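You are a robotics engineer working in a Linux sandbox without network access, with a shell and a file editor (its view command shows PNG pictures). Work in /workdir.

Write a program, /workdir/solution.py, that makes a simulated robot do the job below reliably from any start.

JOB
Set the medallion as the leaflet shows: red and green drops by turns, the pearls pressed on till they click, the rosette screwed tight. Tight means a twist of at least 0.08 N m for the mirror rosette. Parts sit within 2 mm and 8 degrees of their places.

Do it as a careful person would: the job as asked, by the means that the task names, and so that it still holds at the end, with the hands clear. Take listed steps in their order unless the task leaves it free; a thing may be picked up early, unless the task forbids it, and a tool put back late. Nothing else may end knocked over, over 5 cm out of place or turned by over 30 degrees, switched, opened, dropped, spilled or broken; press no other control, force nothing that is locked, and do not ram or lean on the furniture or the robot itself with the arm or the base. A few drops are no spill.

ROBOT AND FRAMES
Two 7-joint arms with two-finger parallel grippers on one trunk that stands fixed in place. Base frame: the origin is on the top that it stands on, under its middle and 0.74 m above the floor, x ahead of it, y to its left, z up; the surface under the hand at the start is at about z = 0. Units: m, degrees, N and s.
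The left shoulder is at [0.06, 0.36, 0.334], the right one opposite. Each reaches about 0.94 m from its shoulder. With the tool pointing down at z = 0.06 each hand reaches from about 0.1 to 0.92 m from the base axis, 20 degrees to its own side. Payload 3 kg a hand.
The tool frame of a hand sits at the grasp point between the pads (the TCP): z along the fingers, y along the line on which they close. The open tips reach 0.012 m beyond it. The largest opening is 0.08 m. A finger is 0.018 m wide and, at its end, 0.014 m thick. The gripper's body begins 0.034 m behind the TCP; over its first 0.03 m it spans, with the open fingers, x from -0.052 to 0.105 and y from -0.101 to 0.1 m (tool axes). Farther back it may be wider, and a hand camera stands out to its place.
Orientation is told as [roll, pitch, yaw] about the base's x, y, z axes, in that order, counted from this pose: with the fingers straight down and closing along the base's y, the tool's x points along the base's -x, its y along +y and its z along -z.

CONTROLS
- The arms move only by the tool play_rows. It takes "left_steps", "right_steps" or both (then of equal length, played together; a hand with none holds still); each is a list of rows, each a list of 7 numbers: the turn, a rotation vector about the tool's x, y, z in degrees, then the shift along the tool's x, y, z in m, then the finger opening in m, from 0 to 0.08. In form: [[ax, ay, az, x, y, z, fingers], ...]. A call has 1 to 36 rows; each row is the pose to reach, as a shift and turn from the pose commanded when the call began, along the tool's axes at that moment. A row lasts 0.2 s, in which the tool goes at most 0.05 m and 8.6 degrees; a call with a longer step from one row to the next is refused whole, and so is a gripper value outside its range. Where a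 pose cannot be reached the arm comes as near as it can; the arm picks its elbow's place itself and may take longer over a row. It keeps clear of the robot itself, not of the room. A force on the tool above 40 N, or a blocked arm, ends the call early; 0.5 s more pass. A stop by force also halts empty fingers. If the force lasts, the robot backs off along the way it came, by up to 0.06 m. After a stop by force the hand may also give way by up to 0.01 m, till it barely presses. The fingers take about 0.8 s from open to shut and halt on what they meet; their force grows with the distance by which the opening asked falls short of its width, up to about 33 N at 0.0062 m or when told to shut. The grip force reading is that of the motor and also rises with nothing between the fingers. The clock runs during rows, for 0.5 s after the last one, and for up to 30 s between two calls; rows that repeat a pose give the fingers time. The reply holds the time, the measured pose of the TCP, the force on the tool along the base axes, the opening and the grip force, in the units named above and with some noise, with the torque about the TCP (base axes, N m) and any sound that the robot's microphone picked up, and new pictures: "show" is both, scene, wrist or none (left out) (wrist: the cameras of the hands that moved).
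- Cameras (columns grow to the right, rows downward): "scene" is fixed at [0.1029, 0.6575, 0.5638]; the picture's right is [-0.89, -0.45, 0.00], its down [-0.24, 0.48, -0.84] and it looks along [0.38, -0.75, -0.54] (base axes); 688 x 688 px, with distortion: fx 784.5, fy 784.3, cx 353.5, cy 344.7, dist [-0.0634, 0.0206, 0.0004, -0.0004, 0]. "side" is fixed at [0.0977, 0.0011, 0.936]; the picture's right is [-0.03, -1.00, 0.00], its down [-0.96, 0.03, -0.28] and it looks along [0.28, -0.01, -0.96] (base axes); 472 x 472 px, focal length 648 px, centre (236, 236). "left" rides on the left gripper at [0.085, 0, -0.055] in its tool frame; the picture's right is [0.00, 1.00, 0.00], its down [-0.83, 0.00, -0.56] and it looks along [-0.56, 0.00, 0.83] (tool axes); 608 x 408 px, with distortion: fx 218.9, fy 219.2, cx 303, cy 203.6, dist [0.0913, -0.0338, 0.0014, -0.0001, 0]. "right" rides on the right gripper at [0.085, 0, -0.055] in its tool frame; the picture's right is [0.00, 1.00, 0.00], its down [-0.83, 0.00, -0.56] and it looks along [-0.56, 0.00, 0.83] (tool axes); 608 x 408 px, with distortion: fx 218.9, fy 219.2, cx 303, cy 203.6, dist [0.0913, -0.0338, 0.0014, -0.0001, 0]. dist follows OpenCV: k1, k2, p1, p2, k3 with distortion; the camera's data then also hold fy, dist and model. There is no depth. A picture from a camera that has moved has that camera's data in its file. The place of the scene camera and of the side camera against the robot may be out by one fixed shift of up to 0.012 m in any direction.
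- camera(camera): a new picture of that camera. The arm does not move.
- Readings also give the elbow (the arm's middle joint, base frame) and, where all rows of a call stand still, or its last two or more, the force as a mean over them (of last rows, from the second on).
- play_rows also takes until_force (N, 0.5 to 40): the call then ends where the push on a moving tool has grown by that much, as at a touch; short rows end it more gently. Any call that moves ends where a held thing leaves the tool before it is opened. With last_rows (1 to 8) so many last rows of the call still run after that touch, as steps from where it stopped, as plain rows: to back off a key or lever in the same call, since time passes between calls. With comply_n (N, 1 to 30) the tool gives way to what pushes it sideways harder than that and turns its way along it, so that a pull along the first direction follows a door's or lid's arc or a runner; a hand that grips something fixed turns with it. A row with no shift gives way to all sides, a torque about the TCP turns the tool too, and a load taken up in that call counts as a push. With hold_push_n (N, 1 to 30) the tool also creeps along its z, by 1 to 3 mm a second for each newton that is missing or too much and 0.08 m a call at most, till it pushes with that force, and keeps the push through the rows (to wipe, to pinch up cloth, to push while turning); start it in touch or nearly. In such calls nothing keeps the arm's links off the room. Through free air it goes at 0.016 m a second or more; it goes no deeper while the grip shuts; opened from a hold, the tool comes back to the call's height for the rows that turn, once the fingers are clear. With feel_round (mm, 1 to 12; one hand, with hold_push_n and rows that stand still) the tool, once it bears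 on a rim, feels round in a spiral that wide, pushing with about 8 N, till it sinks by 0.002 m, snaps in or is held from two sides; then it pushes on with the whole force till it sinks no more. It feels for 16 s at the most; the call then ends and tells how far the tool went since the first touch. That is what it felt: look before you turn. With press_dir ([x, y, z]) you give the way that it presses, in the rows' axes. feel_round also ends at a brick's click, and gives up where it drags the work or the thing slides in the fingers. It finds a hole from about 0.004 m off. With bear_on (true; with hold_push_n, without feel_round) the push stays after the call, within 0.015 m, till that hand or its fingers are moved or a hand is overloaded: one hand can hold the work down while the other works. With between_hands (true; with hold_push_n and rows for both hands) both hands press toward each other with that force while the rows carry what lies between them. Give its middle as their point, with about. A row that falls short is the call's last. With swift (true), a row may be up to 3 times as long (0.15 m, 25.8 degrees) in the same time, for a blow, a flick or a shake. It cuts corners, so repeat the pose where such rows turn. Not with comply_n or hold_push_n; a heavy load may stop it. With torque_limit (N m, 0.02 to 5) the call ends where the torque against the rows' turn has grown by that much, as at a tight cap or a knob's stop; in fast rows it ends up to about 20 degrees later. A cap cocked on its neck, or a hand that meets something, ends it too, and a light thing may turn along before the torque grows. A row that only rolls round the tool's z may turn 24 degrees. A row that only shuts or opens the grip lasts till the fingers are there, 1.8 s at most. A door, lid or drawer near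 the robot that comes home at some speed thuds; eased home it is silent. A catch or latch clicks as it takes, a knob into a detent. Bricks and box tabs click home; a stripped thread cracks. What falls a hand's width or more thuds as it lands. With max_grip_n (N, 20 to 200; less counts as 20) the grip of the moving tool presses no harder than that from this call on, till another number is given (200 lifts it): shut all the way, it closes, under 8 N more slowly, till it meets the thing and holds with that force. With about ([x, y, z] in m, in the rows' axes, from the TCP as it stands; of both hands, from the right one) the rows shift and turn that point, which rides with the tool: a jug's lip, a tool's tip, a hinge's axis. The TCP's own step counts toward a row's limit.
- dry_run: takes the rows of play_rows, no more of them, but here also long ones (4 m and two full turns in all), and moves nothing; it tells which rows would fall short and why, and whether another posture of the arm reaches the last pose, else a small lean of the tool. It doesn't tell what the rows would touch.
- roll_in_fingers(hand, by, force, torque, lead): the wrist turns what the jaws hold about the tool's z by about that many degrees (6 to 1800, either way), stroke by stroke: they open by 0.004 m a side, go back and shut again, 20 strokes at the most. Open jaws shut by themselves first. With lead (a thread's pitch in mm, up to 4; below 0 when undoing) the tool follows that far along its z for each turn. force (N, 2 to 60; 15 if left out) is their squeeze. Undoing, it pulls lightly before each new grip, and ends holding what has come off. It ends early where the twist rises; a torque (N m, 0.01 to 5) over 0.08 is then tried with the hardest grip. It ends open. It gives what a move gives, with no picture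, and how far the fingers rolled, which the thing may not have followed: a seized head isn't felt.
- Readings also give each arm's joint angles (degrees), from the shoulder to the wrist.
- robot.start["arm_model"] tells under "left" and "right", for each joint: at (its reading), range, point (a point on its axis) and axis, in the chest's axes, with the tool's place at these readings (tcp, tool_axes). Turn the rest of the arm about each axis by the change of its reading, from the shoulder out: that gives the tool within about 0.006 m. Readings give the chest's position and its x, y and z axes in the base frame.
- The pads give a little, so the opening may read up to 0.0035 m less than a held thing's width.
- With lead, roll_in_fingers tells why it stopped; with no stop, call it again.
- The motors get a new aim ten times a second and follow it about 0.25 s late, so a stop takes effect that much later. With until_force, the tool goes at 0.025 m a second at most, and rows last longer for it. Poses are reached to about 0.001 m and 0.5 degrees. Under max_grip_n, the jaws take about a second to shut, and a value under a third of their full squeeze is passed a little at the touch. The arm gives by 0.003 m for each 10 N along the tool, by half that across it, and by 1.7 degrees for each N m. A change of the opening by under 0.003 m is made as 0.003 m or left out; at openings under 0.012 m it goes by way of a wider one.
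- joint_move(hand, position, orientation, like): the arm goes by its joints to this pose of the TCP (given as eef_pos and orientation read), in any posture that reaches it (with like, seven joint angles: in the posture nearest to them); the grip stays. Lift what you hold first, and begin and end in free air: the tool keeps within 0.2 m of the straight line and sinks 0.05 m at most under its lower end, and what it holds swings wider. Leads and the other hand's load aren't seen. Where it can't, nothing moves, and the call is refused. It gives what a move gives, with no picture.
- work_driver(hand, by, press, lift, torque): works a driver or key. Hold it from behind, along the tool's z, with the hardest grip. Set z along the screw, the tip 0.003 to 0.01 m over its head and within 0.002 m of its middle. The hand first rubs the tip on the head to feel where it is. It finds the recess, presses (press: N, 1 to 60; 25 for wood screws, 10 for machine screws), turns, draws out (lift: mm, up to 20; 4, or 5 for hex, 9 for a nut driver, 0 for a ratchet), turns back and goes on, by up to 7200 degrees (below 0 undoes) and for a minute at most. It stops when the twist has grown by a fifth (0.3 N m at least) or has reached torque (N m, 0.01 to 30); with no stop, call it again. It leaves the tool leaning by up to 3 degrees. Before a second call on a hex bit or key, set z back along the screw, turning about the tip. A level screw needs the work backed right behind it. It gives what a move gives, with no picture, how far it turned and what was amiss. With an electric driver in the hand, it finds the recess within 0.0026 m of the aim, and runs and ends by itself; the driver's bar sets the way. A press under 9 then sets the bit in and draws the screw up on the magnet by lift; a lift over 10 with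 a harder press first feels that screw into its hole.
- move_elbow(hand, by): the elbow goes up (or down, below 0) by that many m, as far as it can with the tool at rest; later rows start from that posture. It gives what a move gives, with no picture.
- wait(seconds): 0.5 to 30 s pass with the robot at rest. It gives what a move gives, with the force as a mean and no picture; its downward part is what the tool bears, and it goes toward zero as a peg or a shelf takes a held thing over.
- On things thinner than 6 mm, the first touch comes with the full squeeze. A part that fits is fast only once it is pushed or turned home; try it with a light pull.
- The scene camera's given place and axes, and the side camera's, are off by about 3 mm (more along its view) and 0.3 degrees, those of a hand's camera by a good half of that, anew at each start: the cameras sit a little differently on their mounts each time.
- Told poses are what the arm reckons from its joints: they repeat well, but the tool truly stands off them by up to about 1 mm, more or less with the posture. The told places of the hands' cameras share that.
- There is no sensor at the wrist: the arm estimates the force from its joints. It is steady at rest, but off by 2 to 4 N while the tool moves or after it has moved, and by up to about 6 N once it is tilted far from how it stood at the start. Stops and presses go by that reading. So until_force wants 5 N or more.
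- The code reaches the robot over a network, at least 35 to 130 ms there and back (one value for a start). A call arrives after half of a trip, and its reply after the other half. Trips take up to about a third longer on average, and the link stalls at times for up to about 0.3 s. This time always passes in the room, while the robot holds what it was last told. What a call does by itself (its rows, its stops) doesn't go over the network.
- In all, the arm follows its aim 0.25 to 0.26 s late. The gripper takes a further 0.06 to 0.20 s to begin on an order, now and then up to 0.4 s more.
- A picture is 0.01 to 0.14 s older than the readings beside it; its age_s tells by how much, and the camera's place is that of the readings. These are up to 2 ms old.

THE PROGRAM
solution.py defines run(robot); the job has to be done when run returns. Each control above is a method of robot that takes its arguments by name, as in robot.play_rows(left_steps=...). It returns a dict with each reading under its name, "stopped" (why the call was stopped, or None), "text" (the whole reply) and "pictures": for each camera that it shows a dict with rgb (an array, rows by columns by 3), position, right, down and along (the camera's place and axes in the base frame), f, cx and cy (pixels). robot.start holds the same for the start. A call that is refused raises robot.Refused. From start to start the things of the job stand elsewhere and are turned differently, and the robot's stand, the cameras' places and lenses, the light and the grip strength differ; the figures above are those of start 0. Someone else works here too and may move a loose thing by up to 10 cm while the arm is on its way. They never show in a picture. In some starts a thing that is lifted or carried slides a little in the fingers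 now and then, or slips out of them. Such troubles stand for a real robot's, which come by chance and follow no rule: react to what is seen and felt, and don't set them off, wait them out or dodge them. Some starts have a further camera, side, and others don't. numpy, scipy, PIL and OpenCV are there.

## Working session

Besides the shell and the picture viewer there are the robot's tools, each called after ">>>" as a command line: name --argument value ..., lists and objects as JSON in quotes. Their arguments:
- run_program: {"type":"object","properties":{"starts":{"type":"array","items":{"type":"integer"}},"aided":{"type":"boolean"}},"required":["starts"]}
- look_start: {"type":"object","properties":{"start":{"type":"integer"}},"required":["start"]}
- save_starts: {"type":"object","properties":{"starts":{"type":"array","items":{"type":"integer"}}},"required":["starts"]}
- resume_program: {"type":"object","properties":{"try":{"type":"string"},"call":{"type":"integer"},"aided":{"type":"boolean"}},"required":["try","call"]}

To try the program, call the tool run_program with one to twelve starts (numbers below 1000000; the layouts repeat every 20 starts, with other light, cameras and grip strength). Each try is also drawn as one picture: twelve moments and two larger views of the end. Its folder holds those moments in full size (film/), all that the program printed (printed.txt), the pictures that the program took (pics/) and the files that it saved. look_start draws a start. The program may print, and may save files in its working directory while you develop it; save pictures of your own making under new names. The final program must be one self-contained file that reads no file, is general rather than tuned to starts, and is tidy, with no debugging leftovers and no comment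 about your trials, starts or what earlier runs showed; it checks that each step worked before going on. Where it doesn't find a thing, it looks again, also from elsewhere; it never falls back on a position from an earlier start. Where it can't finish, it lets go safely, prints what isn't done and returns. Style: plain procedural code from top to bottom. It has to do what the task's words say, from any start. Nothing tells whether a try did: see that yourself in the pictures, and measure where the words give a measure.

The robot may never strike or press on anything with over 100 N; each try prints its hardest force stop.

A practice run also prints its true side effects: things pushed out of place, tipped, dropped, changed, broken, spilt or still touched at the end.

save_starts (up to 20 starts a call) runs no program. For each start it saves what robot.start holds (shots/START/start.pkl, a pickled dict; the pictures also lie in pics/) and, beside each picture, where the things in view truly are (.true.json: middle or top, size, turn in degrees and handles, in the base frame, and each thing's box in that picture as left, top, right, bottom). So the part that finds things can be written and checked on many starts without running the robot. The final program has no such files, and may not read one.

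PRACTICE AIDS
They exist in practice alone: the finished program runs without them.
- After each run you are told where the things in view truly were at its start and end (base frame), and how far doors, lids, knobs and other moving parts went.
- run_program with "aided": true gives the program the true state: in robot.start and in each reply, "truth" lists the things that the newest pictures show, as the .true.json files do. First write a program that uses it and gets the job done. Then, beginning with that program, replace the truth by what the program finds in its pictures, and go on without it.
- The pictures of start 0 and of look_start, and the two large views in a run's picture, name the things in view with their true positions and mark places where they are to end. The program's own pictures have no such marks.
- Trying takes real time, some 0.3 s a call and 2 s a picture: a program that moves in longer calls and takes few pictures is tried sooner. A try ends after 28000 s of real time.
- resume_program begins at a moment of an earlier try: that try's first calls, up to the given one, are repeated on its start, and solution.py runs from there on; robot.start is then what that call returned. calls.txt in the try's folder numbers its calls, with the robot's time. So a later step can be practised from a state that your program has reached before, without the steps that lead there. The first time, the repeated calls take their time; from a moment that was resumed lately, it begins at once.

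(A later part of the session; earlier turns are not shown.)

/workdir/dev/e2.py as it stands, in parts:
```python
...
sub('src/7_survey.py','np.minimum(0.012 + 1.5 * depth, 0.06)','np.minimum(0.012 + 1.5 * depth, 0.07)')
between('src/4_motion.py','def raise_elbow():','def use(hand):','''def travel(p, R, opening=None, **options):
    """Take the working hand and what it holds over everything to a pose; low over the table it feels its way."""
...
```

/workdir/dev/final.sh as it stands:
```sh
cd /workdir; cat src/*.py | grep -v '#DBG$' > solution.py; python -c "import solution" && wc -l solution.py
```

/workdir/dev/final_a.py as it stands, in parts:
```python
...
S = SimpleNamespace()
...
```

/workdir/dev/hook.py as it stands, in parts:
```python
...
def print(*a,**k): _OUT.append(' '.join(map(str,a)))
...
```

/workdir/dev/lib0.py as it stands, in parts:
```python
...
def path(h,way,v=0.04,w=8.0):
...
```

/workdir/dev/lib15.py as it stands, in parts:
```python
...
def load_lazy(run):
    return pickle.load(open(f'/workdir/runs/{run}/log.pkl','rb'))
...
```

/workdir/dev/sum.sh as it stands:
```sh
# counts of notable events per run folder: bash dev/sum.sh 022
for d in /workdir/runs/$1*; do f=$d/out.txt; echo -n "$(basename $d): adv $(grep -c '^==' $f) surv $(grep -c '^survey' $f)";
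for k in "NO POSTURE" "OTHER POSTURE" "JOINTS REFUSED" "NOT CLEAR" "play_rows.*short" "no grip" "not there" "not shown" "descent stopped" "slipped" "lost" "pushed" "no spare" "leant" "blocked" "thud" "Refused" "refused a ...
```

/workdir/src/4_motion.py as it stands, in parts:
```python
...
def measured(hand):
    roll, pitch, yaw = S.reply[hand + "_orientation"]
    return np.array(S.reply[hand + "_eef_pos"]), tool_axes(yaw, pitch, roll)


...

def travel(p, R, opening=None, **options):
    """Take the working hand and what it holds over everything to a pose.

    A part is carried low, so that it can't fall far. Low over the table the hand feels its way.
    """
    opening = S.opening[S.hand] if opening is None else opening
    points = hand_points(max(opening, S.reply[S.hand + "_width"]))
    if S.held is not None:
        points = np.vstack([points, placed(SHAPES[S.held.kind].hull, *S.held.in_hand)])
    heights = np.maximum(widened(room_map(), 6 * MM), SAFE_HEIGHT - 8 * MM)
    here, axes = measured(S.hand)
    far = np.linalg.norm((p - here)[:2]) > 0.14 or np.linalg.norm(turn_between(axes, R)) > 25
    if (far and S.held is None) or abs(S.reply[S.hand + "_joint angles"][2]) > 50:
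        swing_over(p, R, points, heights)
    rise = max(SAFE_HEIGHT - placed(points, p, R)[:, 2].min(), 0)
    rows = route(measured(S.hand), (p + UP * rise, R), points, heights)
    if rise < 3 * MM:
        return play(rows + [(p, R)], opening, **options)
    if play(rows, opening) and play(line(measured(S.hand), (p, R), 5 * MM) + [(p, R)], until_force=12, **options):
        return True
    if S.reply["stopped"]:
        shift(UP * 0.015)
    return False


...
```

>>> run_program --starts '[156,148,158,154,140,145]'

```text
start 156: the program ran to its end; ended at 1533 s after 1076 calls; force stops 0; side effects: none; picture: runs/028_start156/film.png
truly, at the start (base frame, m): red drop stone middle [0.41, 0.11, 0.017], turned -21.0 degrees; green drop stone middle [0.246, -0.187, 0.017], turned 110.0 degrees; red drop stone middle [0.259, -0.036, 0.017], turned 102.0 degrees; green drop stone middle [0.458, 0.1, 0.017], turned 48.0 degrees; red drop stone middle [0.501, -0.131, 0.007], turned -58.0 degrees; green drop stone middle [0.368, -0.14, 0.017], turned 142.0 degrees; half drilled pearl middle [0.35, 0.155, 0.017], turned 90.0 degrees; half drilled pearl middle [0.358, 0.124, 0.017], turned -74.0 degrees; half drilled pearl middle [0.25, 0.155, 0.017], turned 60.0 degrees; half drilled pearl middle [0.378, -0.203, 0.017], turned 115.0 degrees; half drilled pearl middle [0.331, -0.288, 0.007], turned -53.0 degrees; half drilled pearl middle [0.246, -0.116, 0.017], turned -122.0 degrees; mirror rosette middle [0.442, -0.211, 0.022], turned -36.0 degrees; medallion leaflet middle [0.627, -0.016, 0.133], turned -91.0 degrees; reel holder middle [0.53, 0.34, 0.023], turned -90.0 degrees; medallion frame middle [0.37, -0.04, 0.026], turned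 -90.0 degrees
truly, at the end (base frame, m): red drop stone middle [0.371, -0.072, 0.041], turned -92.0 degrees; green drop stone middle [0.347, -0.057, 0.041], turned -152.0 degrees; red drop stone middle [0.398, -0.03, 0.041], turned 27.0 degrees; green drop stone middle [0.397, -0.059, 0.041], turned -32.0 degrees; red drop stone middle [0.348, -0.028, 0.041], turned 147.0 degrees; green drop stone middle [0.374, -0.015, 0.041], turned 88.0 degrees; half drilled pearl middle [0.401, 0.001, 0.043], turned 47.0 degrees; half drilled pearl middle [0.344, -0.088, 0.043], turned -110.0 degrees; half drilled pearl middle [0.426, -0.046, 0.043], turned -63.0 degrees; half drilled pearl middle [0.348, 0.003, 0.043], turned 156.0 degrees; half drilled pearl middle [0.397, -0.09, 0.043], turned -17.0 degrees; half drilled pearl middle [0.32, -0.041, 0.043], turned 170.0 degrees; mirror rosette middle [0.373, -0.044, 0.046], turned -11.0 degrees; pink kurti middle [0.375, -0.573, 0.032], its own corners (two of the hem, then the upper outer ends) [[0.37, -0.494, 0.001], [0.378, -0.566, 0.001], [0.276, -0.622, 0.001], [0.451, -0.518, 0.001]], the middle of its top edge [0.352, -0.657, 0.005], 20% lying open; teal end bead middle [0.335, 0.511, 0.01], turned 90.0 degrees; pearl thread middle [0.408, 0.413, 0.005]
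END 1533.1 []

start 148: the program ran to its end; ended at 1183 s after 763 calls; force stops 0; side effects: none; picture: runs/028_start148/film.png
truly, at the start (base frame, m): red drop stone middle [0.436, 0.146, 0.017], turned 4.0 degrees; green drop stone middle [0.262, 0.028, 0.017], turned -48.0 degrees; red drop stone middle [0.338, 0.226, 0.007], turned 51.0 degrees; green drop stone middle [0.394, 0.062, 0.017], turned -62.0 degrees; red drop stone middle [0.5, -0.245, 0.007], turned 101.0 degrees; green drop stone middle [0.345, -0.243, 0.017], turned 30.0 degrees; half drilled pearl middle [0.361, 0.151, 0.017], turned 135.0 degrees; half drilled pearl middle [0.365, 0.118, 0.017], turned -172.0 degrees; half drilled pearl middle [0.227, 0.148, 0.007], turned 159.0 degrees; half drilled pearl middle [0.357, -0.192, 0.017], turned 90.0 degrees; half drilled pearl middle [0.29, -0.254, 0.017], turned -149.0 degrees; half drilled pearl middle [0.242, -0.09, 0.017], turned 0.0 degrees; mirror rosette middle [0.486, -0.187, 0.015], turned 103.0 degrees; medallion leaflet middle [0.627, -0.013, 0.133], turned -89.0 degrees; reel holder middle [0.53, 0.34, 0.023], turned -90.0 degrees; pearl thread middle [0.408, 0.413, 0.005]
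truly, at the end (base frame, m): red drop stone middle [0.369, -0.071, 0.041], turned -90.0 degrees; green drop stone middle [0.395, -0.056, 0.041], turned -29.0 degrees; red drop stone middle [0.345, -0.027, 0.041], turned 151.0 degrees; green drop stone middle [0.345, -0.056, 0.041], turned -152.0 degrees; red drop stone middle [0.395, -0.028, 0.041], turned 30.0 degrees; green drop stone middle [0.37, -0.013, 0.041], turned 90.0 degrees; half drilled pearl middle [0.397, 0.004, 0.043], turned 49.0 degrees; half drilled pearl middle [0.344, 0.004, 0.043], turned -148.0 degrees; half drilled pearl middle [0.423, -0.042, 0.043], turned -17.0 degrees; half drilled pearl middle [0.343, -0.088, 0.043], turned 62.0 degrees; half drilled pearl middle [0.396, -0.088, 0.043], turned -131.0 degrees; half drilled pearl middle [0.317, -0.042, 0.043], turned -36.0 degrees; mirror rosette middle [0.37, -0.042, 0.046], turned 165.0 degrees; pink kurti middle [0.375, -0.573, 0.032], its own corners (two of the hem, then the upper outer ends) [[0.37, -0.494, 0.001], [0.378, -0.566, 0.001], [0.276, -0.622, 0.001], [0.451, -0.518, 0.001]], the middle of its top edge [0.352, -0.657, 0.005], 20% lying open; teal end bead middle [0.335, 0.511, 0.01], turned 90.0 degrees; pearl thread middle [0.408, 0.413, 0.005]
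END 1183.4 []

start 158: the program ran to its end; ended at 1352 s after 918 calls; force stops 0; side effects: none; picture: runs/028_start158/film.png
truly, at the start (base frame, m): red drop stone middle [0.349, -0.168, 0.017], turned -179.0 degrees; green drop stone middle [0.225, -0.258, 0.007], turned -97.0 degrees; red drop stone middle [0.311, 0.155, 0.017], turned -123.0 degrees; green drop stone middle [0.468, 0.163, 0.017], turned 101.0 degrees; red drop stone middle [0.463, -0.095, 0.017], turned 93.0 degrees; green drop stone middle [0.49, 0.001, 0.007], turned 75.0 degrees; half drilled pearl middle [0.403, 0.143, 0.017], turned -178.0 degrees; half drilled pearl middle [0.36, 0.122, 0.017], turned -14.0 degrees; half drilled pearl middle [0.252, 0.178, 0.017], turned 150.0 degrees; half drilled pearl middle [0.358, -0.206, 0.017], turned -177.0 degrees; half drilled pearl middle [0.315, -0.294, 0.007], turned -88.0 degrees; half drilled pearl middle [0.24, -0.073, 0.017], turned -25.0 degrees; mirror rosette middle [0.487, -0.179, 0.014], turned -107.0 degrees; medallion leaflet middle [0.63, -0.035, 0.133], turned -90.0 degrees; reel holder middle [0.53, 0.34, 0.023], turned -90.0 degrees; medallion frame middle [0.37, -0.04, 0.026], turned -90.0 degrees
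truly, at the end (base frame, m): red drop stone middle [0.37, -0.071, 0.041], turned -91.0 degrees; green drop stone middle [0.395, -0.056, 0.041], turned -30.0 degrees; red drop stone middle [0.345, -0.027, 0.041], turned 150.0 degrees; green drop stone middle [0.37, -0.012, 0.041], turned 90.0 degrees; red drop stone middle [0.395, -0.027, 0.041], turned 30.0 degrees; green drop stone middle [0.345, -0.056, 0.041], turned -152.0 degrees; half drilled pearl middle [0.397, 0.004, 0.043], turned 135.0 degrees; half drilled pearl middle [0.344, 0.004, 0.043], turned 12.0 degrees; half drilled pearl middle [0.317, -0.041, 0.043], turned -149.0 degrees; half drilled pearl middle [0.343, -0.087, 0.043], turned 167.0 degrees; half drilled pearl middle [0.396, -0.088, 0.043], turned 13.0 degrees; half drilled pearl middle [0.423, -0.042, 0.043], turned -130.0 degrees; mirror rosette middle [0.37, -0.042, 0.046], turned -71.0 degrees; pink kurti middle [0.375, -0.573, 0.032], its own corners (two of the hem, then the upper outer ends) [[0.37, -0.494, 0.001], [0.378, -0.566, 0.001], [0.276, -0.622, 0.001], [0.451, -0.518, 0.001]], the middle of its top edge [0.352, -0.657, 0.005], 20% lying open; reel holder middle [0.53, 0.34, 0.023], turned -90.0 degrees
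END 1352.1 []

start 154: the program ran to its end; ended at 1436 s after 909 calls; force stops 1, the hardest at 40 N; side effects: none; picture: runs/028_start154/film.png
truly, at the start (base frame, m): red drop stone middle [0.512, 0.116, 0.007], turned -83.0 degrees; green drop stone middle [0.239, -0.153, 0.017], turned 127.0 degrees; red drop stone middle [0.356, 0.35, 0.007], turned -28.0 degrees; green drop stone middle [0.469, -0.112, 0.017], turned -1.0 degrees; red drop stone middle [0.466, -0.144, 0.017], turned 176.0 degrees; green drop stone middle [0.381, -0.158, 0.017], turned -136.0 degrees; half drilled pearl middle [0.399, 0.218, 0.017], turned 174.0 degrees; half drilled pearl middle [0.368, 0.195, 0.017], turned 86.0 degrees; half drilled pearl middle [0.295, 0.326, 0.007], turned -17.0 degrees; half drilled pearl middle [0.355, -0.075, 0.017], turned 90.0 degrees; half drilled pearl middle [0.283, -0.199, 0.007], turned 107.0 degrees; half drilled pearl middle [0.222, 0.014, 0.007], turned 43.0 degrees; mirror rosette middle [0.423, -0.07, 0.022], turned 90.0 degrees; medallion leaflet middle [0.622, 0.037, 0.133], turned -92.0 degrees; medallion frame middle [0.37, 0.06, 0.026], turned -90.0 degrees; blue setting board middle [0.355, 0.06, 0.009], turned -90.0 degrees
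truly, at the end (base frame, m): red drop stone middle [0.396, 0.074, 0.041], turned 31.0 degrees; green drop stone middle [0.371, 0.088, 0.041], turned 90.0 degrees; red drop stone middle [0.346, 0.073, 0.041], turned 151.0 degrees; green drop stone middle [0.346, 0.044, 0.041], turned -150.0 degrees; red drop stone middle [0.371, 0.03, 0.041], turned -91.0 degrees; green drop stone middle [0.397, 0.044, 0.041], turned -29.0 degrees; half drilled pearl middle [0.398, 0.013, 0.043], turned -176.0 degrees; half drilled pearl middle [0.345, 0.105, 0.043], turned 36.0 degrees; half drilled pearl middle [0.318, 0.059, 0.043], turned 66.0 degrees; half drilled pearl middle [0.345, 0.013, 0.043], turned 71.0 degrees; half drilled pearl middle [0.398, 0.105, 0.043], turned 84.0 degrees; half drilled pearl middle [0.424, 0.059, 0.043], turned 43.0 degrees; mirror rosette middle [0.371, 0.059, 0.046], turned 114.0 degrees; pink kurti middle [0.374, -0.473, 0.032], its own corners (two of the hem, then the upper outer ends) [[0.37, -0.394, 0.001], [0.378, -0.466, 0.001], [0.276, -0.522, 0.001], [0.451, -0.418, 0.001]], the middle of its top edge [0.352, -0.557, 0.005], 20% lying open; pearl thread middle [0.408, 0.513, 0.005]; reel holder middle [0.53, 0.44, 0.023], turned -90.0 degrees
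END 1435.5 []

start 140: the program ran to its end; ended at 1340 s after 862 calls; force stops 0; side effects: none; picture: runs/028_start140/film.png
truly, at the start (base frame, m): red drop stone middle [0.365, 0.08, 0.017], turned -108.0 degrees; green drop stone middle [0.236, 0.154, 0.017], turned -5.0 degrees; red drop stone middle [0.481, 0.259, 0.007], turned 149.0 degrees; green drop stone middle [0.491, 0.004, 0.007], turned -130.0 degrees; red drop stone middle [0.482, -0.186, 0.013], turned 22.0 degrees; green drop stone middle [0.375, -0.245, 0.017], turned 179.0 degrees; half drilled pearl middle [0.362, 0.162, 0.017], turned 72.0 degrees; half drilled pearl middle [0.4, 0.106, 0.017], turned 6.0 degrees; half drilled pearl middle [0.296, 0.238, 0.007], turned -54.0 degrees; half drilled pearl middle [0.404, -0.193, 0.017], turned -30.0 degrees; half drilled pearl middle [0.276, -0.211, 0.017], turned 148.0 degrees; half drilled pearl middle [0.228, -0.076, 0.007], turned -87.0 degrees; mirror rosette middle [0.486, -0.13, 0.015], turned 14.0 degrees; reel holder middle [0.53, 0.34, 0.023], turned -90.0 degrees; medallion frame middle [0.37, -0.04, 0.026], turned -90.0 degrees; blue setting board middle [0.355, -0.04, 0.009], turned -90.0 degrees
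truly, at the end (base frame, m): red drop stone middle [0.369, -0.067, 0.041], turned -91.0 degrees; green drop stone middle [0.344, -0.053, 0.041], turned -152.0 degrees; red drop stone middle [0.395, -0.025, 0.041], turned 30.0 degrees; green drop stone middle [0.394, -0.053, 0.041], turned -30.0 degrees; red drop stone middle [0.344, -0.024, 0.041], turned 150.0 degrees; green drop stone middle [0.369, -0.009, 0.041], turned 91.0 degrees; half drilled pearl middle [0.343, 0.008, 0.043], turned 143.0 degrees; half drilled pearl middle [0.396, 0.007, 0.043], turned -35.0 degrees; half drilled pearl middle [0.396, -0.085, 0.043], turned -49.0 degrees; half drilled pearl middle [0.343, -0.084, 0.043], turned -44.0 degrees; half drilled pearl middle [0.317, -0.038, 0.043], turned 82.0 degrees; half drilled pearl middle [0.422, -0.039, 0.043], turned -89.0 degrees; mirror rosette middle [0.369, -0.039, 0.046], turned -82.0 degrees; pink kurti middle [0.375, -0.573, 0.032], its own corners (two of the hem, then the upper outer ends) [[0.37, -0.494, 0.001], [0.378, -0.566, 0.001], [0.276, -0.622, 0.001], [0.451, -0.518, 0.001]], the middle of its top edge [0.352, -0.657, 0.005], 20% lying open; teal end bead middle [0.335, 0.511, 0.01], turned 90.0 degrees; pearl thread middle [0.408, 0.413, 0.005]
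END 1340.0 []

start 145: the program ran to its end; ended at 1134 s after 761 calls; force stops 1, the hardest at 40 N; side effects: none; picture: runs/028_start145/film.png
truly, at the start (base frame, m): red drop stone middle [0.395, 0.087, 0.017], turned -5.0 degrees; green drop stone middle [0.372, -0.322, 0.007], turned -71.0 degrees; red drop stone middle [0.219, 0.146, 0.007], turned 98.0 degrees; green drop stone middle [0.463, 0.087, 0.017], turned 50.0 degrees; red drop stone middle [0.392, -0.243, 0.017], turned 164.0 degrees; green drop stone middle [0.491, -0.162, 0.007], turned 91.0 degrees; half drilled pearl middle [0.398, 0.171, 0.017], turned -129.0 degrees; half drilled pearl middle [0.352, 0.09, 0.017], turned 90.0 degrees; half drilled pearl middle [0.271, 0.182, 0.017], turned 33.0 degrees; half drilled pearl middle [0.359, -0.145, 0.017], turned 42.0 degrees; half drilled pearl middle [0.278, -0.301, 0.007], turned 65.0 degrees; half drilled pearl middle [0.275, -0.127, 0.017], turned 62.0 degrees; mirror rosette middle [0.467, -0.227, 0.022], turned 60.0 degrees; medallion leaflet middle [0.615, -0.069, 0.133], turned -90.0 degrees; medallion frame middle [0.37, -0.04, 0.026], turned -90.0 degrees; blue setting board middle [0.355, -0.04, 0.009], turned -90.0 degrees
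truly, at the end (base frame, m): red drop stone middle [0.371, -0.071, 0.041], turned -91.0 degrees; green drop stone middle [0.346, -0.056, 0.041], turned -150.0 degrees; red drop stone middle [0.396, -0.026, 0.041], turned 31.0 degrees; green drop stone middle [0.37, -0.012, 0.041], turned 91.0 degrees; red drop stone middle [0.345, -0.027, 0.041], turned 148.0 degrees; green drop stone middle [0.395, -0.056, 0.041], turned -30.0 degrees; half drilled pearl middle [0.344, 0.004, 0.043], turned -115.0 degrees; half drilled pearl middle [0.398, -0.087, 0.043], turned 145.0 degrees; half drilled pearl middle [0.397, 0.005, 0.043], turned -15.0 degrees; half drilled pearl middle [0.345, -0.088, 0.043], turned 23.0 degrees; half drilled pearl middle [0.424, -0.041, 0.043], turned -7.0 degrees; half drilled pearl middle [0.318, -0.042, 0.043], turned -8.0 degrees; mirror rosette middle [0.371, -0.041, 0.046], turned 121.0 degrees; pink kurti middle [0.375, -0.573, 0.032], its own corners (two of the hem, then the upper outer ends) [[0.37, -0.494, 0.001], [0.378, -0.566, 0.001], [0.276, -0.622, 0.001], [0.451, -0.518, 0.001]], the middle of its top edge [0.352, -0.657, 0.005], 20% lying open; pearl thread middle [0.408, 0.413, 0.005]; reel holder middle [0.53, 0.34, 0.023], turned -90.0 degrees
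END 1133.8 []
```

```bash
cd /workdir && bash dev/sum.sh 028; for r in 028_start154 028_start145; do echo $r; grep -n -B7 -A7 "hardest\|40 N\|force limit\|stopped in row.*force" runs/$r/out.txt | grep -v "in hand" | grep -B7 -A7 -i "stop.* force\|over 40\|limit" | cut -c1-300 | sed -E 's/([0-9]\.[0-9]{2})[0-9]+/\1/g; s/ +/ /g' | head -30; done
```

```text
028_start140: adv 20 surv 1 | JOINTS REFUSED 3 | NOT CLEAR 10
028_start145: adv 16 surv 1 | JOINTS REFUSED 5 | NOT CLEAR 18 | play_rows.*short 3 | pushed 1
028_start148: adv 17 surv 1 | OTHER POSTURE 1 | NOT CLEAR 6 | pushed 4
028_start154: adv 20 surv 1 | OTHER POSTURE 2 | JOINTS REFUSED 6 | NOT CLEAR 6 | pushed 1
028_start156: adv 19 surv 2 | JOINTS REFUSED 3 | NOT CLEAR 290 | play_rows.*short 1 | not there 1 | pushed 1
028_start158: adv 22 surv 1 | JOINTS REFUSED 7 | NOT CLEAR 4 | pushed 3
028_start154
9- seen red [283. -43.9 15.8] tilt 0.0 yaw -63.62 173.54
10- plan True 0.11 [285.4 -48.8 26.8] [ 0. 0. -63.6] 0.02
11- grip [-0.5 0. -0. ] width 0.01 0.01
14- frame 0.85 [-0.1 -0. 0.1] -0.52
15- lowered [[-0.2, 0.5, -0.4], [0.3, -0.5, 0.6], [-0.3, -0.3, -0.3]] [0. 0.4 0.6] height -0.6 [-0.5, 0.3, 3.1]
16: >> 99 play_rows stopped in row 1 (left hand): the force on the tool passed its limit at 40 N (the readings are from after the stop); the commanded pose is now the measured one
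17- frame 0.72 [370.7 58.8 34. ] -0.35
18- home? red -90 [ 0.9 0.4 -0. ] 0.57
19-== 187.5 left red [357.3 350.5 6.6]
20- seen red [357.2 349.9 5.8] tilt 0.0 yaw -29.44 214.01
21- costs None 1.40
22- plan False 1.41 [356.8 349.3 13.7] [ 0. 12. 60.] 0.03
23- grip [ 0.3 0.8 -0.6] width 0.02 0.02
028_start145
103- plan True 0.01 [398. 171.6 23.7] [ 0. 0. 105.] 0.02
104- grip [ 0.1 -0.3 -0.2] width 0.01 0.01
107- frame 0.72 [-0.3 -0.1 0.3] 0.75
108- lowered [[-0.1, -0.0, 0.7], [-0.4, 0.2, 0.4], [0.4, -0.1, -0.7]] [ 0. -0.4 -0.5] height 0.5 [-0.9, -1.1, 2.8]
109- >> 390 play_rows stopped in row 6 (right hand): touch
110: >> 396 play_rows heard: snap / stopped in row 1 (right hand): the force on the tool passed its limit at 40 N (the readings are from after the stop); the commanded pose is now the measured one
111- press [1.4 0.5 1. ] [0.2, 0.0, 0.3] 1
112- frame 0.76 [369.3 -40. 34. ] 0.81
113- home? pearl 120 [ 0.1 0. -0.2] 0.84
114-== 546.4 right pearl [ 359.5 -146. 16. ]
115- hole 3 0.41 -3.15 67.59 0.80 0.97
116- seen pearl [ 359.4 -144.5 15.5] tilt 0.0 yaw -7.05e-12 0
117- plan True 0.0 [ 359.4 -144.5 23.5] [ 0. 0. 80.] 0.02
```

```bash
cd /workdir && cat > dev/t54.py <<'EOF'
exec(open('/workdir/dev/lib15.py').read())
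import sys
run,a,b=sys.argv[1],int(sys.argv[2]),int(sys.argv[3]); h=sys.argv[4]
L=load_lazy(run)
for i in range(a,b+1):
    t,n,kw,r=L[i]
    if n=='dry_run': continue
    print(i,n,{k:v for k,v in kw.items() if k in('until_force',)},r['t'],(np.array(r[h+'_eef_pos'])*1e3).round(1),r[h+'_orientation'],'F',r[h+'_force'],'w',r[h+'_width'],r[h+'_grasp_force'],(r['stopped'] or '')[:30])
EOF
python dev/t54.py 028_start154 93 101 left; python dev/t54.py 028_start145 388 397 right; grep -n "NOT CLEAR" runs/028_start156/out.txt | awk '{print $1}' | sed 's/://' | awk 'NR%40==1' | tr '\n' ' '
```

```text
93 play_rows {} 172.9 [369.8  24.4  75.9] [0.3, -0.1, -90.9] F [-0.3, -0.1, 1.5] w 0.0154 43.7 
94 play_rows {'until_force': 12} 174.2 [369.9  23.6  71.4] [0.2, 0.4, -91.4] F [-0.1, 0.4, 1.9] w 0.0154 43.7 
95 play_rows {'until_force': 6} 175.9 [370.6  23.7  62. ] [-0.3, 0.2, -91.5] F [-0.4, 1.6, 2.2] w 0.0154 43.8 
96 play_rows {'until_force': 6} 176.7 [369.6  24.3  58.5] [-0.1, -0.3, -92.0] F [0.2, 0.9, 0.9] w 0.0154 43.7 
97 play_rows {'until_force': 6} 177.6 [369.8  23.7  57.1] [0.2, 0.3, -91.5] F [0.1, 1.2, 0.5] w 0.0154 44.2 
98 play_rows {'until_force': 5} 179.6 [370.5  24.   51. ] [0.2, 0.3, -91.5] F [-0.5, 0.3, 3.1] w 0.0154 43.8 
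99 play_rows {} 180.5 [370.5  24.2  51.1] [-0.3, 0.1, -91.5] F [0.0, 0.1, 1.2] w 0.0202 0.1 stopped in row 1 (left hand): 
100 play_rows {} 182.2 [370.5  24.1  71.1] [-0.3, 0.1, -91.5] F [-0.1, 0.6, -1.4] w 0.0205 0.1 
388 play_rows {} 532.4 [341.7   5.5  73.5] [0.1, 0.0, 121.2] F [0.9, 0.6, -1.5] w 0.0 34.0 
389 play_rows {} 533.2 [341.8   5.5  67.1] [0.1, 0.0, 120.7] F [0.6, -0.5, -0.1] w 0.0 33.4 
390 play_rows {'until_force': 5} 535.0 [342.3   5.2  63.9] [0.1, 0.0, 120.7] F [0.1, -0.6, 1.4] w 0.0 33.7 stopped in row 6 (right hand):
391 play_rows {} 535.8 [342.3   5.3  63.9] [0.1, 0.0, 120.7] F [0.1, -0.9, 3.2] w 0.0 33.5 
392 play_rows {} 536.6 [342.4   5.4  63.8] [0.1, 0.0, 120.7] F [-0.1, -2.0, 5.5] w 0.0 33.7 
393 play_rows {} 537.3 [342.7   5.6  63.6] [0.1, 0.0, 120.7] F [-0.9, -3.9, 10.4] w 0.0 33.4 
394 play_rows {} 538.1 [342.7   6.1  63.1] [0.0, 0.0, 120.7] F [-1.0, -4.0, 13.0] w 0.0 34.0 
395 play_rows {} 538.8 [342.9   5.9  62.9] [-0.1, -0.1, 120.7] F [-0.8, -2.7, 14.6] w 0.0 33.7 
396 play_rows {} 540.0 [343.2   5.8  62.7] [0.1, 0.0, 120.7] F [0.2, 0.0, 0.3] w 0.0 0.0 stopped in row 1 (right hand):
397 play_rows {} 541.6 [342.9   5.6  87.3] [0.0, -0.1, 120.7] F [1.6, -1.1, -1.0] w 0.0 0.0 
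28 82 135 190 243 301 356 417 
```

```bash
cd /workdir && sed -n '18,48p' runs/028_start156/out.txt | cut -c1-250 | sed -E 's/([0-9]\.[0-9]{3})[0-9]+/\1/g; s/ +/ /g'; grep -n "^==" runs/028_start156/out.txt | cut -c1-60 | tr '\n' ';'
```

```text
 in hand [-5.3 -0.3 10.7] moved [ 0.1 -0.2 0. ] [-0. -0. 0.]
 frame 0.87 [-0.1 0.4 -0.1] -0.287
 lowered [[0.5, -0.0, -0.4], [-0.3, 0.2, 0.1], [-0.1, 0.4, 0.1]] [ 0.5 -0.5 0.4] height -0.4 [0.1, -1.1, 1.4]
 frame 0.78 [369.9 -39.8 34.1] -0.124
 home? red 30 [ 0.2 0. -0.1] 0.67
== 175.0 left red [ 501.6 -130.8 7.1]
 seen red [ 500.5 -131.1 5.3] tilt 175.332 yaw -57.920 237.511
 >> 124 dry_run left hand would fall short: row 1 (row 1: joint 7 at its end (1 is at the shoulder); short by 0.028 m and 37.0 degrees; another posture of the arm reaches the last pose)
 costs None 7.842
 plan False 7.84 [ 496.8 -132.2 14.5] [ 0. -24. 20.] 0.035
 NOT CLEAR 0 0.1 -0.013 0.114
 grip [ 0.7 0.3 -0.9] width 0.026 0.027
 >> 137 play_rows stopped in row 9 (left hand): touch
 down [-0.2 -0.1 1.2] [ 304.4 -157.1 26.5] [0.1, 44.8, -105.1] tilt 106.806
== 223.0 left red [ 305.9 -150.1 19.7]
 NOT CLEAR 0 0.1 -0.022 0.115
 NOT CLEAR 0 0.14 -0.003 0.155
 NOT CLEAR 0.07 0.14 -0.019 0.154
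 NOT CLEAR 0.14 0.18 0.008 0.195
 NOT CLEAR 0 0.1 -0.077 0.112
 NOT CLEAR 0 0.14 -0.042 0.152
 NOT CLEAR 0.07 0.14 -0.061 0.151
 NOT CLEAR 0.14 0.18 -0.043 0.193
 NOT CLEAR 0 0.1 -0.095 0.112
 NOT CLEAR 0 0.14 -0.064 0.153
 NOT CLEAR 0.07 0.14 -0.072 0.152
 NOT CLEAR 0.14 0.18 -0.050 0.192
 seen red [ 309.4 -155. 16.1] tilt 93.651 yaw 168.926 197.280
 costs None 4.815
 plan False 4.82 [ 309.8 -153. 22.6] [ 0. 0. -100.] 0.034
 NOT CLEAR 0 0.1 -0.101 0.111
2:== 70.1 left red [410.1 110.1  16.2];13:== 136.4 left red [259.1 -35.7  16.9];23:== 175.0 left red [ 501.6 -130.8    7.1];32:== 223.0 left red [ 305.9 -150.1   19.7];58:== 277.9 left red [ 299.6 -137.7   19.3];116:== 369.4 left green [ 368.5 -140.8   16.6];143:== 425.6 left green [395.9  77.6  16.6];186:== 496.7 left green [ 246.  -187.3   16.6];229:== 571.9 right green [459.  100.   16.7];239:== 651.6 left green [ 276.2 -251.5   16.7];266:== 710.2 left green [ 299.9 -138.    16.4];331:== 806.4 left pearl [358. 124.  16.];377:== 887.6 left pearl [350.5 155.5  16. ];424:== 967.1 left pearl [ 377.5 -203.    16. ];444:== 1023.5 left pearl [ 331.  -288.5    6. ];458:== 1092.7 left pearl [ 299.8 -138.1   15.5];472:== 1163.0 left pearl [ 245.5 -116.    16. ];487:== 1238.0 right pearl [250.  155.5  16. ];516:== 1316.4 right rosette [ 442.6 -211.2   22.1];
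```

```bash
cd /workdir && cat > dev/t55.py <<'EOF'
exec(open('/workdir/dev/lib15.py').read())
import sys
run,h,a,b,step=sys.argv[1],sys.argv[2],float(sys.argv[3]),float(sys.argv[4]),float(sys.argv[5])
L=load_lazy(run); last=-1e9
for i,(t,n,kw,r) in enumerate(L):
    if n=='dry_run' or 't' not in r or not a<=r['t']<=b: continue
    if r['t']-last<step and n!='joint_move': continue
    last=r['t']; print(i,n[:5],r['t'],(np.array(r[h+'_eef_pos'])*1e3).round().astype(int),np.round(r[h+'_orientation']).astype(int),np.round(r[h+'_joint angles']).astype(int),(np.array(r[h+'_elbow'])*1e3).round().astype(int))
EOF
python dev/t55.py 028_start156 left 195 235 3; python dev/t55.py 028_start156 left 236 1240 60; grep "play_rows.*short" runs/028_start156/out.txt runs/028_start145/out.txt | cut -c1-260
```

```text
126 joint 199.0 [ 486 -136  154] [  0 -24  20] [ 56  29  -3 108 -34  42  98] [190 177 571]
128 play_ 202.5 [ 485 -137   42] [  0 -24  20] [ 56  42  -4 104 -39  33 106] [218 138 514]
131 play_ 206.8 [ 496 -132   15] [  0 -24  20] [ 56  46  -5 102 -40  30 107] [227 131 496]
135 play_ 215.2 [ 304 -157   75] [   0   45 -105] [ 56  51  21  84 -36  92 -15] [197  99 475]
137 play_ 220.0 [ 304 -157   28] [   0   45 -105] [ 57  55  20  83 -37  89 -14] [202  89 449]
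139 play_ 223.0 [ 301 -171   42] [  -1   45 -106] [ 58  56  20  80 -36  92 -15] [197  86 446]
144 play_ 227.0 [ 302 -171  155] [   0   45 -105] [ 30  71  73  78 -69 123  -3] [287 139 413]
147 play_ 231.3 [ 346 -233   69] [   0    0 -105] [  8  82  77  96 -83  77  -3] [361 236 358]
150 play_ 234.6 [ 346 -233  152] [   0    0 -105] [  6  76  83  97 -77  81  -4] [358 244 399]
152 play_ 236.8 [361 -93 193] [   0    0 -105] [-20  74  92 121 -75  83  -4] [372 385 426]
200 play_ 296.8 [ 266 -134  152] [   0    0 -105] [ -9  75  88 124 -79  80   8] [376 328 411]
254 play_ 357.9 [ 411 -124   80] [   0    0 -105] [-11  79  78 110 -83  75  -8] [383 343 379]
304 play_ 420.1 [397  78  35] [   0    0 -180] [-46  80  74 140 -96  73 -87] [335 534 364]
358 play_ 480.8 [370  -6 151] [  0  -1 -90] [-35  64  87 135 -73  69   7] [341 459 468]
408 play_ 542.0 [356  38 195] [  0  14 -90] [-37  57  95 135 -62  84   4] [318 454 511]
422 joint 562.2 [389 500 241] [  0   0 -60] [-127   81  110  153  -68   91  -32] [-62 653 412]
427 joint 569.4 [389 500 240] [  0   0 -60] [-127   81  110  153  -68   91  -32] [-62 653 412]
433 joint 602.2 [389 500 240] [  0   0 -60] [-127   81  110  153  -68   91  -32] [-62 653 412]
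443 joint 616.3 [389 500 240] [  0   0 -60] [-127   81  110  153  -68   91  -32] [-62 653 412]
463 joint 642.6 [389 500 240] [  0   0 -60] [-127   81  110  153  -68   91  -32] [-62 653 412]
468 joint 650.6 [389 500 240] [  0   0 -60] [-127   81  110  153  -68   91  -32] [-62 653 412]
514 play_ 712.0 [ 300 -138  112] [  0   0 -60] [ -5  60  74 121 -70  62  46] [350 307 474]
566 play_ 772.5 [341 -57 113] [   0    0 -143] [-23  67  81 130 -78  69 -40] [365 400 444]
623 play_ 833.1 [365  53 152] [  0   0 -90] [-47  59  90 144 -71  66   2] [305 504 495]
680 play_ 893.9 [409  86  70] [  0   0 -90] [-44  60  74 140 -80  57  -2] [319 502 474]
732 play_ 954.1 [258 -19 192] [   0    0 -119] [-36  48  97 145 -59  61 -16] [294 429 551]
755 joint 980.7 [ 302 -255  152] [   0    0 -105] [ 67  32   2 101  -2  47 -35] [150 142 560]
790 joint 1019.7 [404 -65 112] [  0   0 -90] [ 50  20   1 128  -1  32 -38] [179 216 602]
801 joint 1030.7 [ 303 -215  192] [  0   0 180] [  65   22    3  110   -2   48 -112] [140 181 595]
812 joint 1049.0 [ 384 -212  112] [ 0  0 15] [ 60  35   0 102   0  43  75] [183 144 546]
821 joint 1071.9 [ 331 -293  112] [  0   0 -90] [ 66  43   2  88  -2  49 -22] [171 108 509]
848 joint 1107.1 [ 209 -156  112] [  0   0 150] [  71   19    3  130   -2   31 -135] [116 188 606]
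857 joint 1121.0 [ 300 -138  112] [   0    0 -110] [ 64  21   0 127  -1  32 -45] [143 189 599]
894 joint 1159.2 [ 458 -157  112] [  0   0 -90] [ 51  34   1 104  -1  42 -37] [212 167 549]
902 joint 1166.9 [ 285 -199  112] [   0    0 -105] [ 69  27  -1 116   1  37 -38] [139 156 577]
913 joint 1181.1 [ 156 -133  112] [  0   0 150] [  74   15    4  137   -3   28 -129] [ 97 204 618]
922 joint 1194.9 [ 247 -116  112] [   0    0 -115] [ 69  16   0 135   0  29 -46] [120 206 615]
950 joint 1228.3 [ 358 -126  112] [   0    0 -105] [ 55  23   4 123  -2  34 -45] [171 194 592]
955 joint 1237.1 [390 500 241] [  0   0 -60] [-22 -26  -2 160  -1  46 -82] [ -1 338 654]
runs/028_start156/out.txt:      >> 484 play_rows left hand out of reach, approached as far as the arm can: row 1 (row 1: the arm would meet the other arm; short by 0.022 m and 0.0 degrees)
runs/028_start145/out.txt:      >> 620 play_rows left hand out of reach, approached as far as the arm can: row 3 (row 3: the arm would meet the other arm; short by 0.009 m and 0.0 degrees)
runs/028_start145/out.txt:      >> 621 play_rows left hand out of reach, approached as far as the arm can: row 1 (row 1: the arm would meet the other arm; short by 0.024 m and 0.0 degrees)
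runs/028_start145/out.txt:      >> 636 play_rows left hand out of reach, approached as far as the arm can: row 1 (row 1: the arm would meet the other arm; short by 0.006 m and 0.0 degrees)
```

```bash
cd /workdir && grep -l move_elbow dev/*.py dev/src_016/* 2>/dev/null; sed -n '140,156p' runs/028_start156/calls.txt | cut -c1-110; cat > solution.py <<'EOF'
def run(robot):
    def show(r):
        print(r["t"], r["left_eef_pos"], r["left_orientation"], r["left_joint angles"], r["left_elbow"], r["left_force"], r["stopped"])
    show(robot.start)
    for by in (0.3, 0.3):
        r = robot.move_elbow(hand="left", by=by)
        show(r)
        print([l for l in r["text"].split("\n") if not l.startswith(("left", "right", "chest", "t:"))])
    r = robot.play_rows(left_steps=[[0, 0, 0, 0, 0, 0.02 * k, 0.04] for k in (1, 2)])
    show(r)
EOF
```

```text
140 223.2 s dry_run
141 223.3 s dry_run
142 223.4 s dry_run
143 225.7 s play_rows
144 227.0 s play_rows
145 228.0 s play_rows
146 229.2 s play_rows
147 231.3 s play_rows
148 232.5 s play_rows
149 233.8 s play_rows
150 234.6 s play_rows
151 235.6 s play_rows
152 236.8 s play_rows
153 238.7 s play_rows
154 239.9 s play_rows
155 241.1 s play_rows
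156 242.1 s play_rows
```

>>> resume_program --try "028_start156" --call 144

```text
start 156: the program ran to its end; ended at 230 s after 3 calls; force stops 0; side effects: none; picture: runs/029_start156/film.png
truly, at the start (base frame, m): red drop stone middle [0.41, 0.11, 0.017], turned -21.0 degrees; green drop stone middle [0.246, -0.187, 0.017], turned 110.0 degrees; red drop stone middle [0.259, -0.036, 0.017], turned 102.0 degrees; green drop stone middle [0.458, 0.1, 0.017], turned 48.0 degrees; red drop stone middle [0.501, -0.131, 0.007], turned -58.0 degrees; green drop stone middle [0.368, -0.14, 0.017], turned 142.0 degrees; half drilled pearl middle [0.35, 0.155, 0.017], turned 90.0 degrees; half drilled pearl middle [0.358, 0.124, 0.017], turned -74.0 degrees; half drilled pearl middle [0.25, 0.155, 0.017], turned 60.0 degrees; half drilled pearl middle [0.378, -0.203, 0.017], turned 115.0 degrees; half drilled pearl middle [0.331, -0.288, 0.007], turned -53.0 degrees; half drilled pearl middle [0.246, -0.116, 0.017], turned -122.0 degrees; mirror rosette middle [0.442, -0.211, 0.022], turned -36.0 degrees; medallion leaflet middle [0.627, -0.016, 0.133], turned -91.0 degrees; reel holder middle [0.53, 0.34, 0.023], turned -90.0 degrees; medallion frame middle [0.37, -0.04, 0.026], turned -90.0 degrees
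truly, at the end (base frame, m): red drop stone middle [0.37, -0.069, 0.041], turned -91.0 degrees; green drop stone middle [0.246, -0.187, 0.017], turned 110.0 degrees; red drop stone middle [0.395, -0.025, 0.041], turned 30.0 degrees; green drop stone middle [0.458, 0.1, 0.017], turned 48.0 degrees; red drop stone middle [0.309, -0.155, 0.017], turned 169.0 degrees; green drop stone middle [0.368, -0.14, 0.017], turned 142.0 degrees; half drilled pearl middle [0.35, 0.155, 0.017], turned 90.0 degrees; half drilled pearl middle [0.358, 0.124, 0.017], turned -74.0 degrees; half drilled pearl middle [0.25, 0.155, 0.017], turned 60.0 degrees; half drilled pearl middle [0.378, -0.203, 0.017], turned 115.0 degrees; half drilled pearl middle [0.331, -0.288, 0.007], turned -53.0 degrees; half drilled pearl middle [0.246, -0.116, 0.017], turned -122.0 degrees; mirror rosette middle [0.442, -0.211, 0.022], turned -36.0 degrees; medallion frame middle [0.37, -0.04, 0.026], turned -90.0 degrees; blue setting board middle [0.355, -0.04, 0.009], turned -90.0 degrees; pink kurti middle [0.375, -0.573, 0.032], its own corners (two of the hem, then the upper outer ends) [[0.37, -0.494, 0.001], [0.378, -0.566, 0.001], [0.276, -0.622, 0.001], [0.451, -0.518, 0.001]], the middle of its top edge [0.352, -0.657, 0.005], 20% lying open
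227.0 [0.3019, -0.1707, 0.1551] [-0.4, 44.8, -105.3] [29.9, 71.3, 72.9, 78.1, -69.4, 122.9, -2.7] [0.2869, 0.1389, 0.4131] [1.5, 0.7, -0.6] None
227.8 [0.3012, -0.171, 0.1547] [-0.4, 45.0, -105.4] [30.0, 71.3, 72.8, 78.0, -69.3, 122.9, -2.8] [0.2869, 0.138, 0.4119] [1.0, 0.8, -0.6] None
[]
228.7 [0.3012, -0.171, 0.1547] [-0.4, 45.0, -105.4] [30.0, 71.3, 72.8, 78.0, -69.3, 122.9, -2.8] [0.2869, 0.138, 0.4119] [0.9, 0.7, -0.6] None
[]
229.8 [0.3084, -0.1437, 0.1264] [-0.4, 44.9, -105.4] [24.4, 72.3, 72.9, 85.7, -70.4, 120.1, -0.4] [0.308, 0.161, 0.4071] [0.0, -0.7, -1.6] None
```

```bash
cd /workdir && cat > solution.py <<'EOF'
def run(robot):
    def show(r):
        print(r["t"], r["left_eef_pos"], r["left_orientation"], r["left_joint angles"], r["left_elbow"], r["left_force"], r["stopped"])
    print(robot.start["arm_model"]["left"]["range"] if "arm_model" in robot.start else "")
    show(robot.start)
    for by in (0.3, 0.1, 0.3):
        r = robot.move_elbow(hand="left", by=by)
        show(r)
    r = robot.play_rows(left_steps=[[0, 0, 0, 0, 0, 0.02 * k, 0.04] for k in (1, 2)])
    show(r)
EOF
```

```text
(no output)
```

>>> resume_program --try "028_start156" --call 152

```text
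start 156: the program ran to its end; ended at 242 s after 4 calls; force stops 0; side effects: none; picture: runs/030_start156/film.png
truly, at the start (base frame, m): red drop stone middle [0.41, 0.11, 0.017], turned -21.0 degrees; green drop stone middle [0.246, -0.187, 0.017], turned 110.0 degrees; red drop stone middle [0.259, -0.036, 0.017], turned 102.0 degrees; green drop stone middle [0.458, 0.1, 0.017], turned 48.0 degrees; red drop stone middle [0.501, -0.131, 0.007], turned -58.0 degrees; green drop stone middle [0.368, -0.14, 0.017], turned 142.0 degrees; half drilled pearl middle [0.35, 0.155, 0.017], turned 90.0 degrees; half drilled pearl middle [0.358, 0.124, 0.017], turned -74.0 degrees; half drilled pearl middle [0.25, 0.155, 0.017], turned 60.0 degrees; half drilled pearl middle [0.378, -0.203, 0.017], turned 115.0 degrees; half drilled pearl middle [0.331, -0.288, 0.007], turned -53.0 degrees; half drilled pearl middle [0.246, -0.116, 0.017], turned -122.0 degrees; mirror rosette middle [0.442, -0.211, 0.022], turned -36.0 degrees; medallion leaflet middle [0.627, -0.016, 0.133], turned -91.0 degrees; reel holder middle [0.53, 0.34, 0.023], turned -90.0 degrees; medallion frame middle [0.37, -0.04, 0.026], turned -90.0 degrees
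truly, at the end (base frame, m): red drop stone middle [0.37, -0.069, 0.041], turned -91.0 degrees; green drop stone middle [0.246, -0.187, 0.017], turned 110.0 degrees; red drop stone middle [0.395, -0.025, 0.041], turned 30.0 degrees; green drop stone middle [0.458, 0.1, 0.017], turned 48.0 degrees; red drop stone middle [0.309, -0.155, 0.017], turned 169.0 degrees; green drop stone middle [0.368, -0.14, 0.017], turned 142.0 degrees; half drilled pearl middle [0.35, 0.155, 0.017], turned 90.0 degrees; half drilled pearl middle [0.358, 0.124, 0.017], turned -74.0 degrees; half drilled pearl middle [0.25, 0.155, 0.017], turned 60.0 degrees; half drilled pearl middle [0.378, -0.203, 0.017], turned 115.0 degrees; half drilled pearl middle [0.331, -0.288, 0.007], turned -53.0 degrees; half drilled pearl middle [0.246, -0.116, 0.017], turned -122.0 degrees; mirror rosette middle [0.442, -0.211, 0.022], turned -36.0 degrees; medallion frame middle [0.37, -0.04, 0.026], turned -90.0 degrees; blue setting board middle [0.355, -0.04, 0.009], turned -90.0 degrees; pink kurti middle [0.375, -0.573, 0.032], its own corners (two of the hem, then the upper outer ends) [[0.37, -0.494, 0.001], [0.378, -0.566, 0.001], [0.276, -0.622, 0.001], [0.451, -0.518, 0.001]], the middle of its top edge [0.352, -0.657, 0.005], 20% lying open
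[[-164.0, 164.0], [-99.0, 99.0], [-164.0, 164.0], [6.0, 174.0], [-164.0, 164.0], [-33.0, 179.0], [-209.0, 119.0]]
236.8 [0.3612, -0.0928, 0.1929] [-0.2, 0.0, -105.0] [-19.8, 73.5, 91.7, 121.3, -74.7, 83.0, -4.2] [0.3719, 0.3849, 0.4261] [1.6, 1.2, -1.4] None
238.9 [0.3607, -0.0935, 0.193] [-0.1, 0.4, -105.0] [7.3, 16.2, 49.8, 126.9, -18.1, 44.3, -35.8] [0.1899, 0.28, 0.6229] [-0.1, 0.8, -1.6] None
240.1 [0.3608, -0.0935, 0.1929] [-0.1, 0.4, -105.0] [23.0, 12.6, 33.8, 127.2, -10.7, 43.0, -41.0] [0.167, 0.2649, 0.627] [-0.2, 0.3, -1.8] None
240.9 [0.3608, -0.0935, 0.1929] [0.0, 0.4, -105.0] [22.9, 12.6, 33.9, 127.2, -10.7, 43.0, -41.0] [0.167, 0.2649, 0.627] [-0.2, 0.3, -1.7] None
241.9 [0.3607, -0.0932, 0.1525] [0.0, 0.4, -105.0] [24.5, 17.6, 31.7, 127.9, -15.4, 38.2, -37.8] [0.1901, 0.2533, 0.6141] [0.7, 0.8, 1.2] None
```

```bash
cd /workdir && cat > /tmp/e7.py <<'EOF'
import sys, re
sys.path.insert(0,'/workdir/dev'); from ed import *
M='src/4_motion.py'
sub(M,'''def travel(p, R, opening=None, **options):''','''def elbow_is_out():
    return abs(S.reply[S.hand + "_joint angles"][2]) > 50


def travel(p, R, opening=None, **options):''')
sub(M,'''    here, axes = measured(S.hand)
    far = np''','''    if elbow_is_out():
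        S.reply = S.robot.move_elbow(hand=S.hand, by=0.3)
        print("    ELBOW", S.reply[S.hand + "_joint angles"])  #DBG
    here, axes = measured(S.hand)
    far = np''')
sub(M,'''    if (far and S.held is None) or abs(S.reply[S.hand + "_joint angles"][2]) > 50:''','''    if (far and S.held is None) or elbow_is_out():''')
EOF
python /tmp/e7.py; sed -i 's/"NOT CLEAR"/"NOT CLEAR" "ELBOW" "weeded" "Interrupted" "passed its limit"/' dev/sum.sh; bash dev/final.sh && python dev/unused.py && bash dev/build.sh; python dev/t55.py 028_start145 left 880 960 4; grep -n "^==" runs/028_start145/out.txt | cut -c1-60 | tail -6
```

```text
1747 solution.py
attrs never read set()
undefined set()
674 play_ 880.5 [423 -39  64] [   0    0 -179] [  30   27   16  128  -15   26 -121] [233 232 579]
680 play_ 885.0 [424 -40  63] [   0    0 -179] [  30   27   16  128  -16   26 -120] [234 231 578]
686 play_ 890.4 [423 -39  73] [   0    0 -179] [  30   26   17  129  -15   27 -121] [230 236 584]
691 joint 894.0 [ 463 -123  112] [   0    0 -105] [ 48  31   2 110  -2  40 -54] [213 184 563]
698 play_ 900.2 [ 410 -124   81] [   0    0 -105] [ 51  30   3 117  -3  33 -49] [201 177 565]
701 play_ 905.1 [370 -42 112] [   0    0 -105] [ 50  15   3 136  -2  28 -52] [163 234 617]
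702 joint 908.0 [390 500 240] [  0   0 -60] [-22 -26  -1 160  -1  46 -82] [  2 339 655]
707 joint 911.6 [390 500 240] [  0   0 -60] [-22 -26  -1 160  -1  46 -82] [  1 339 655]
710 play_ 915.6 [391 500 240] [  0   0 -60] [-22 -26  -1 160  -1  46 -82] [  1 339 655]
713 play_ 919.6 [391 500 240] [  0   0 -60] [-22 -26  -1 160  -1  46 -82] [  1 339 655]
716 play_ 923.8 [391 500 240] [  0   0 -60] [-22 -26  -1 160  -1  46 -82] [  1 339 655]
717 joint 926.9 [391 500 240] [  0   0 -60] [-22 -26  -1 160  -1  46 -82] [  1 339 655]
720 play_ 931.2 [391 500 240] [  0   0 -60] [-22 -26  -1 160  -1  46 -82] [  1 339 655]
723 play_ 935.6 [391 500 240] [  0   0 -60] [-22 -26  -1 160  -1  46 -82] [  1 339 655]
726 play_ 940.3 [389 499 240] [  0   0 -60] [-22 -26  -1 160  -1  46 -82] [  0 338 654]
114:== 546.4 right pearl [ 359.5 -146.    16. ]
129:== 593.9 right pearl [269.5 182.5  16. ]
143:== 662.0 right pearl [350.5  89.5  16. ]
158:== 719.5 left pearl [ 274.  -126.5   16. ]
172:== 789.7 left pearl [ 278.5 -300.5    6. ]
224:== 909.0 right rosette [ 468.  -227.5   22. ]
```

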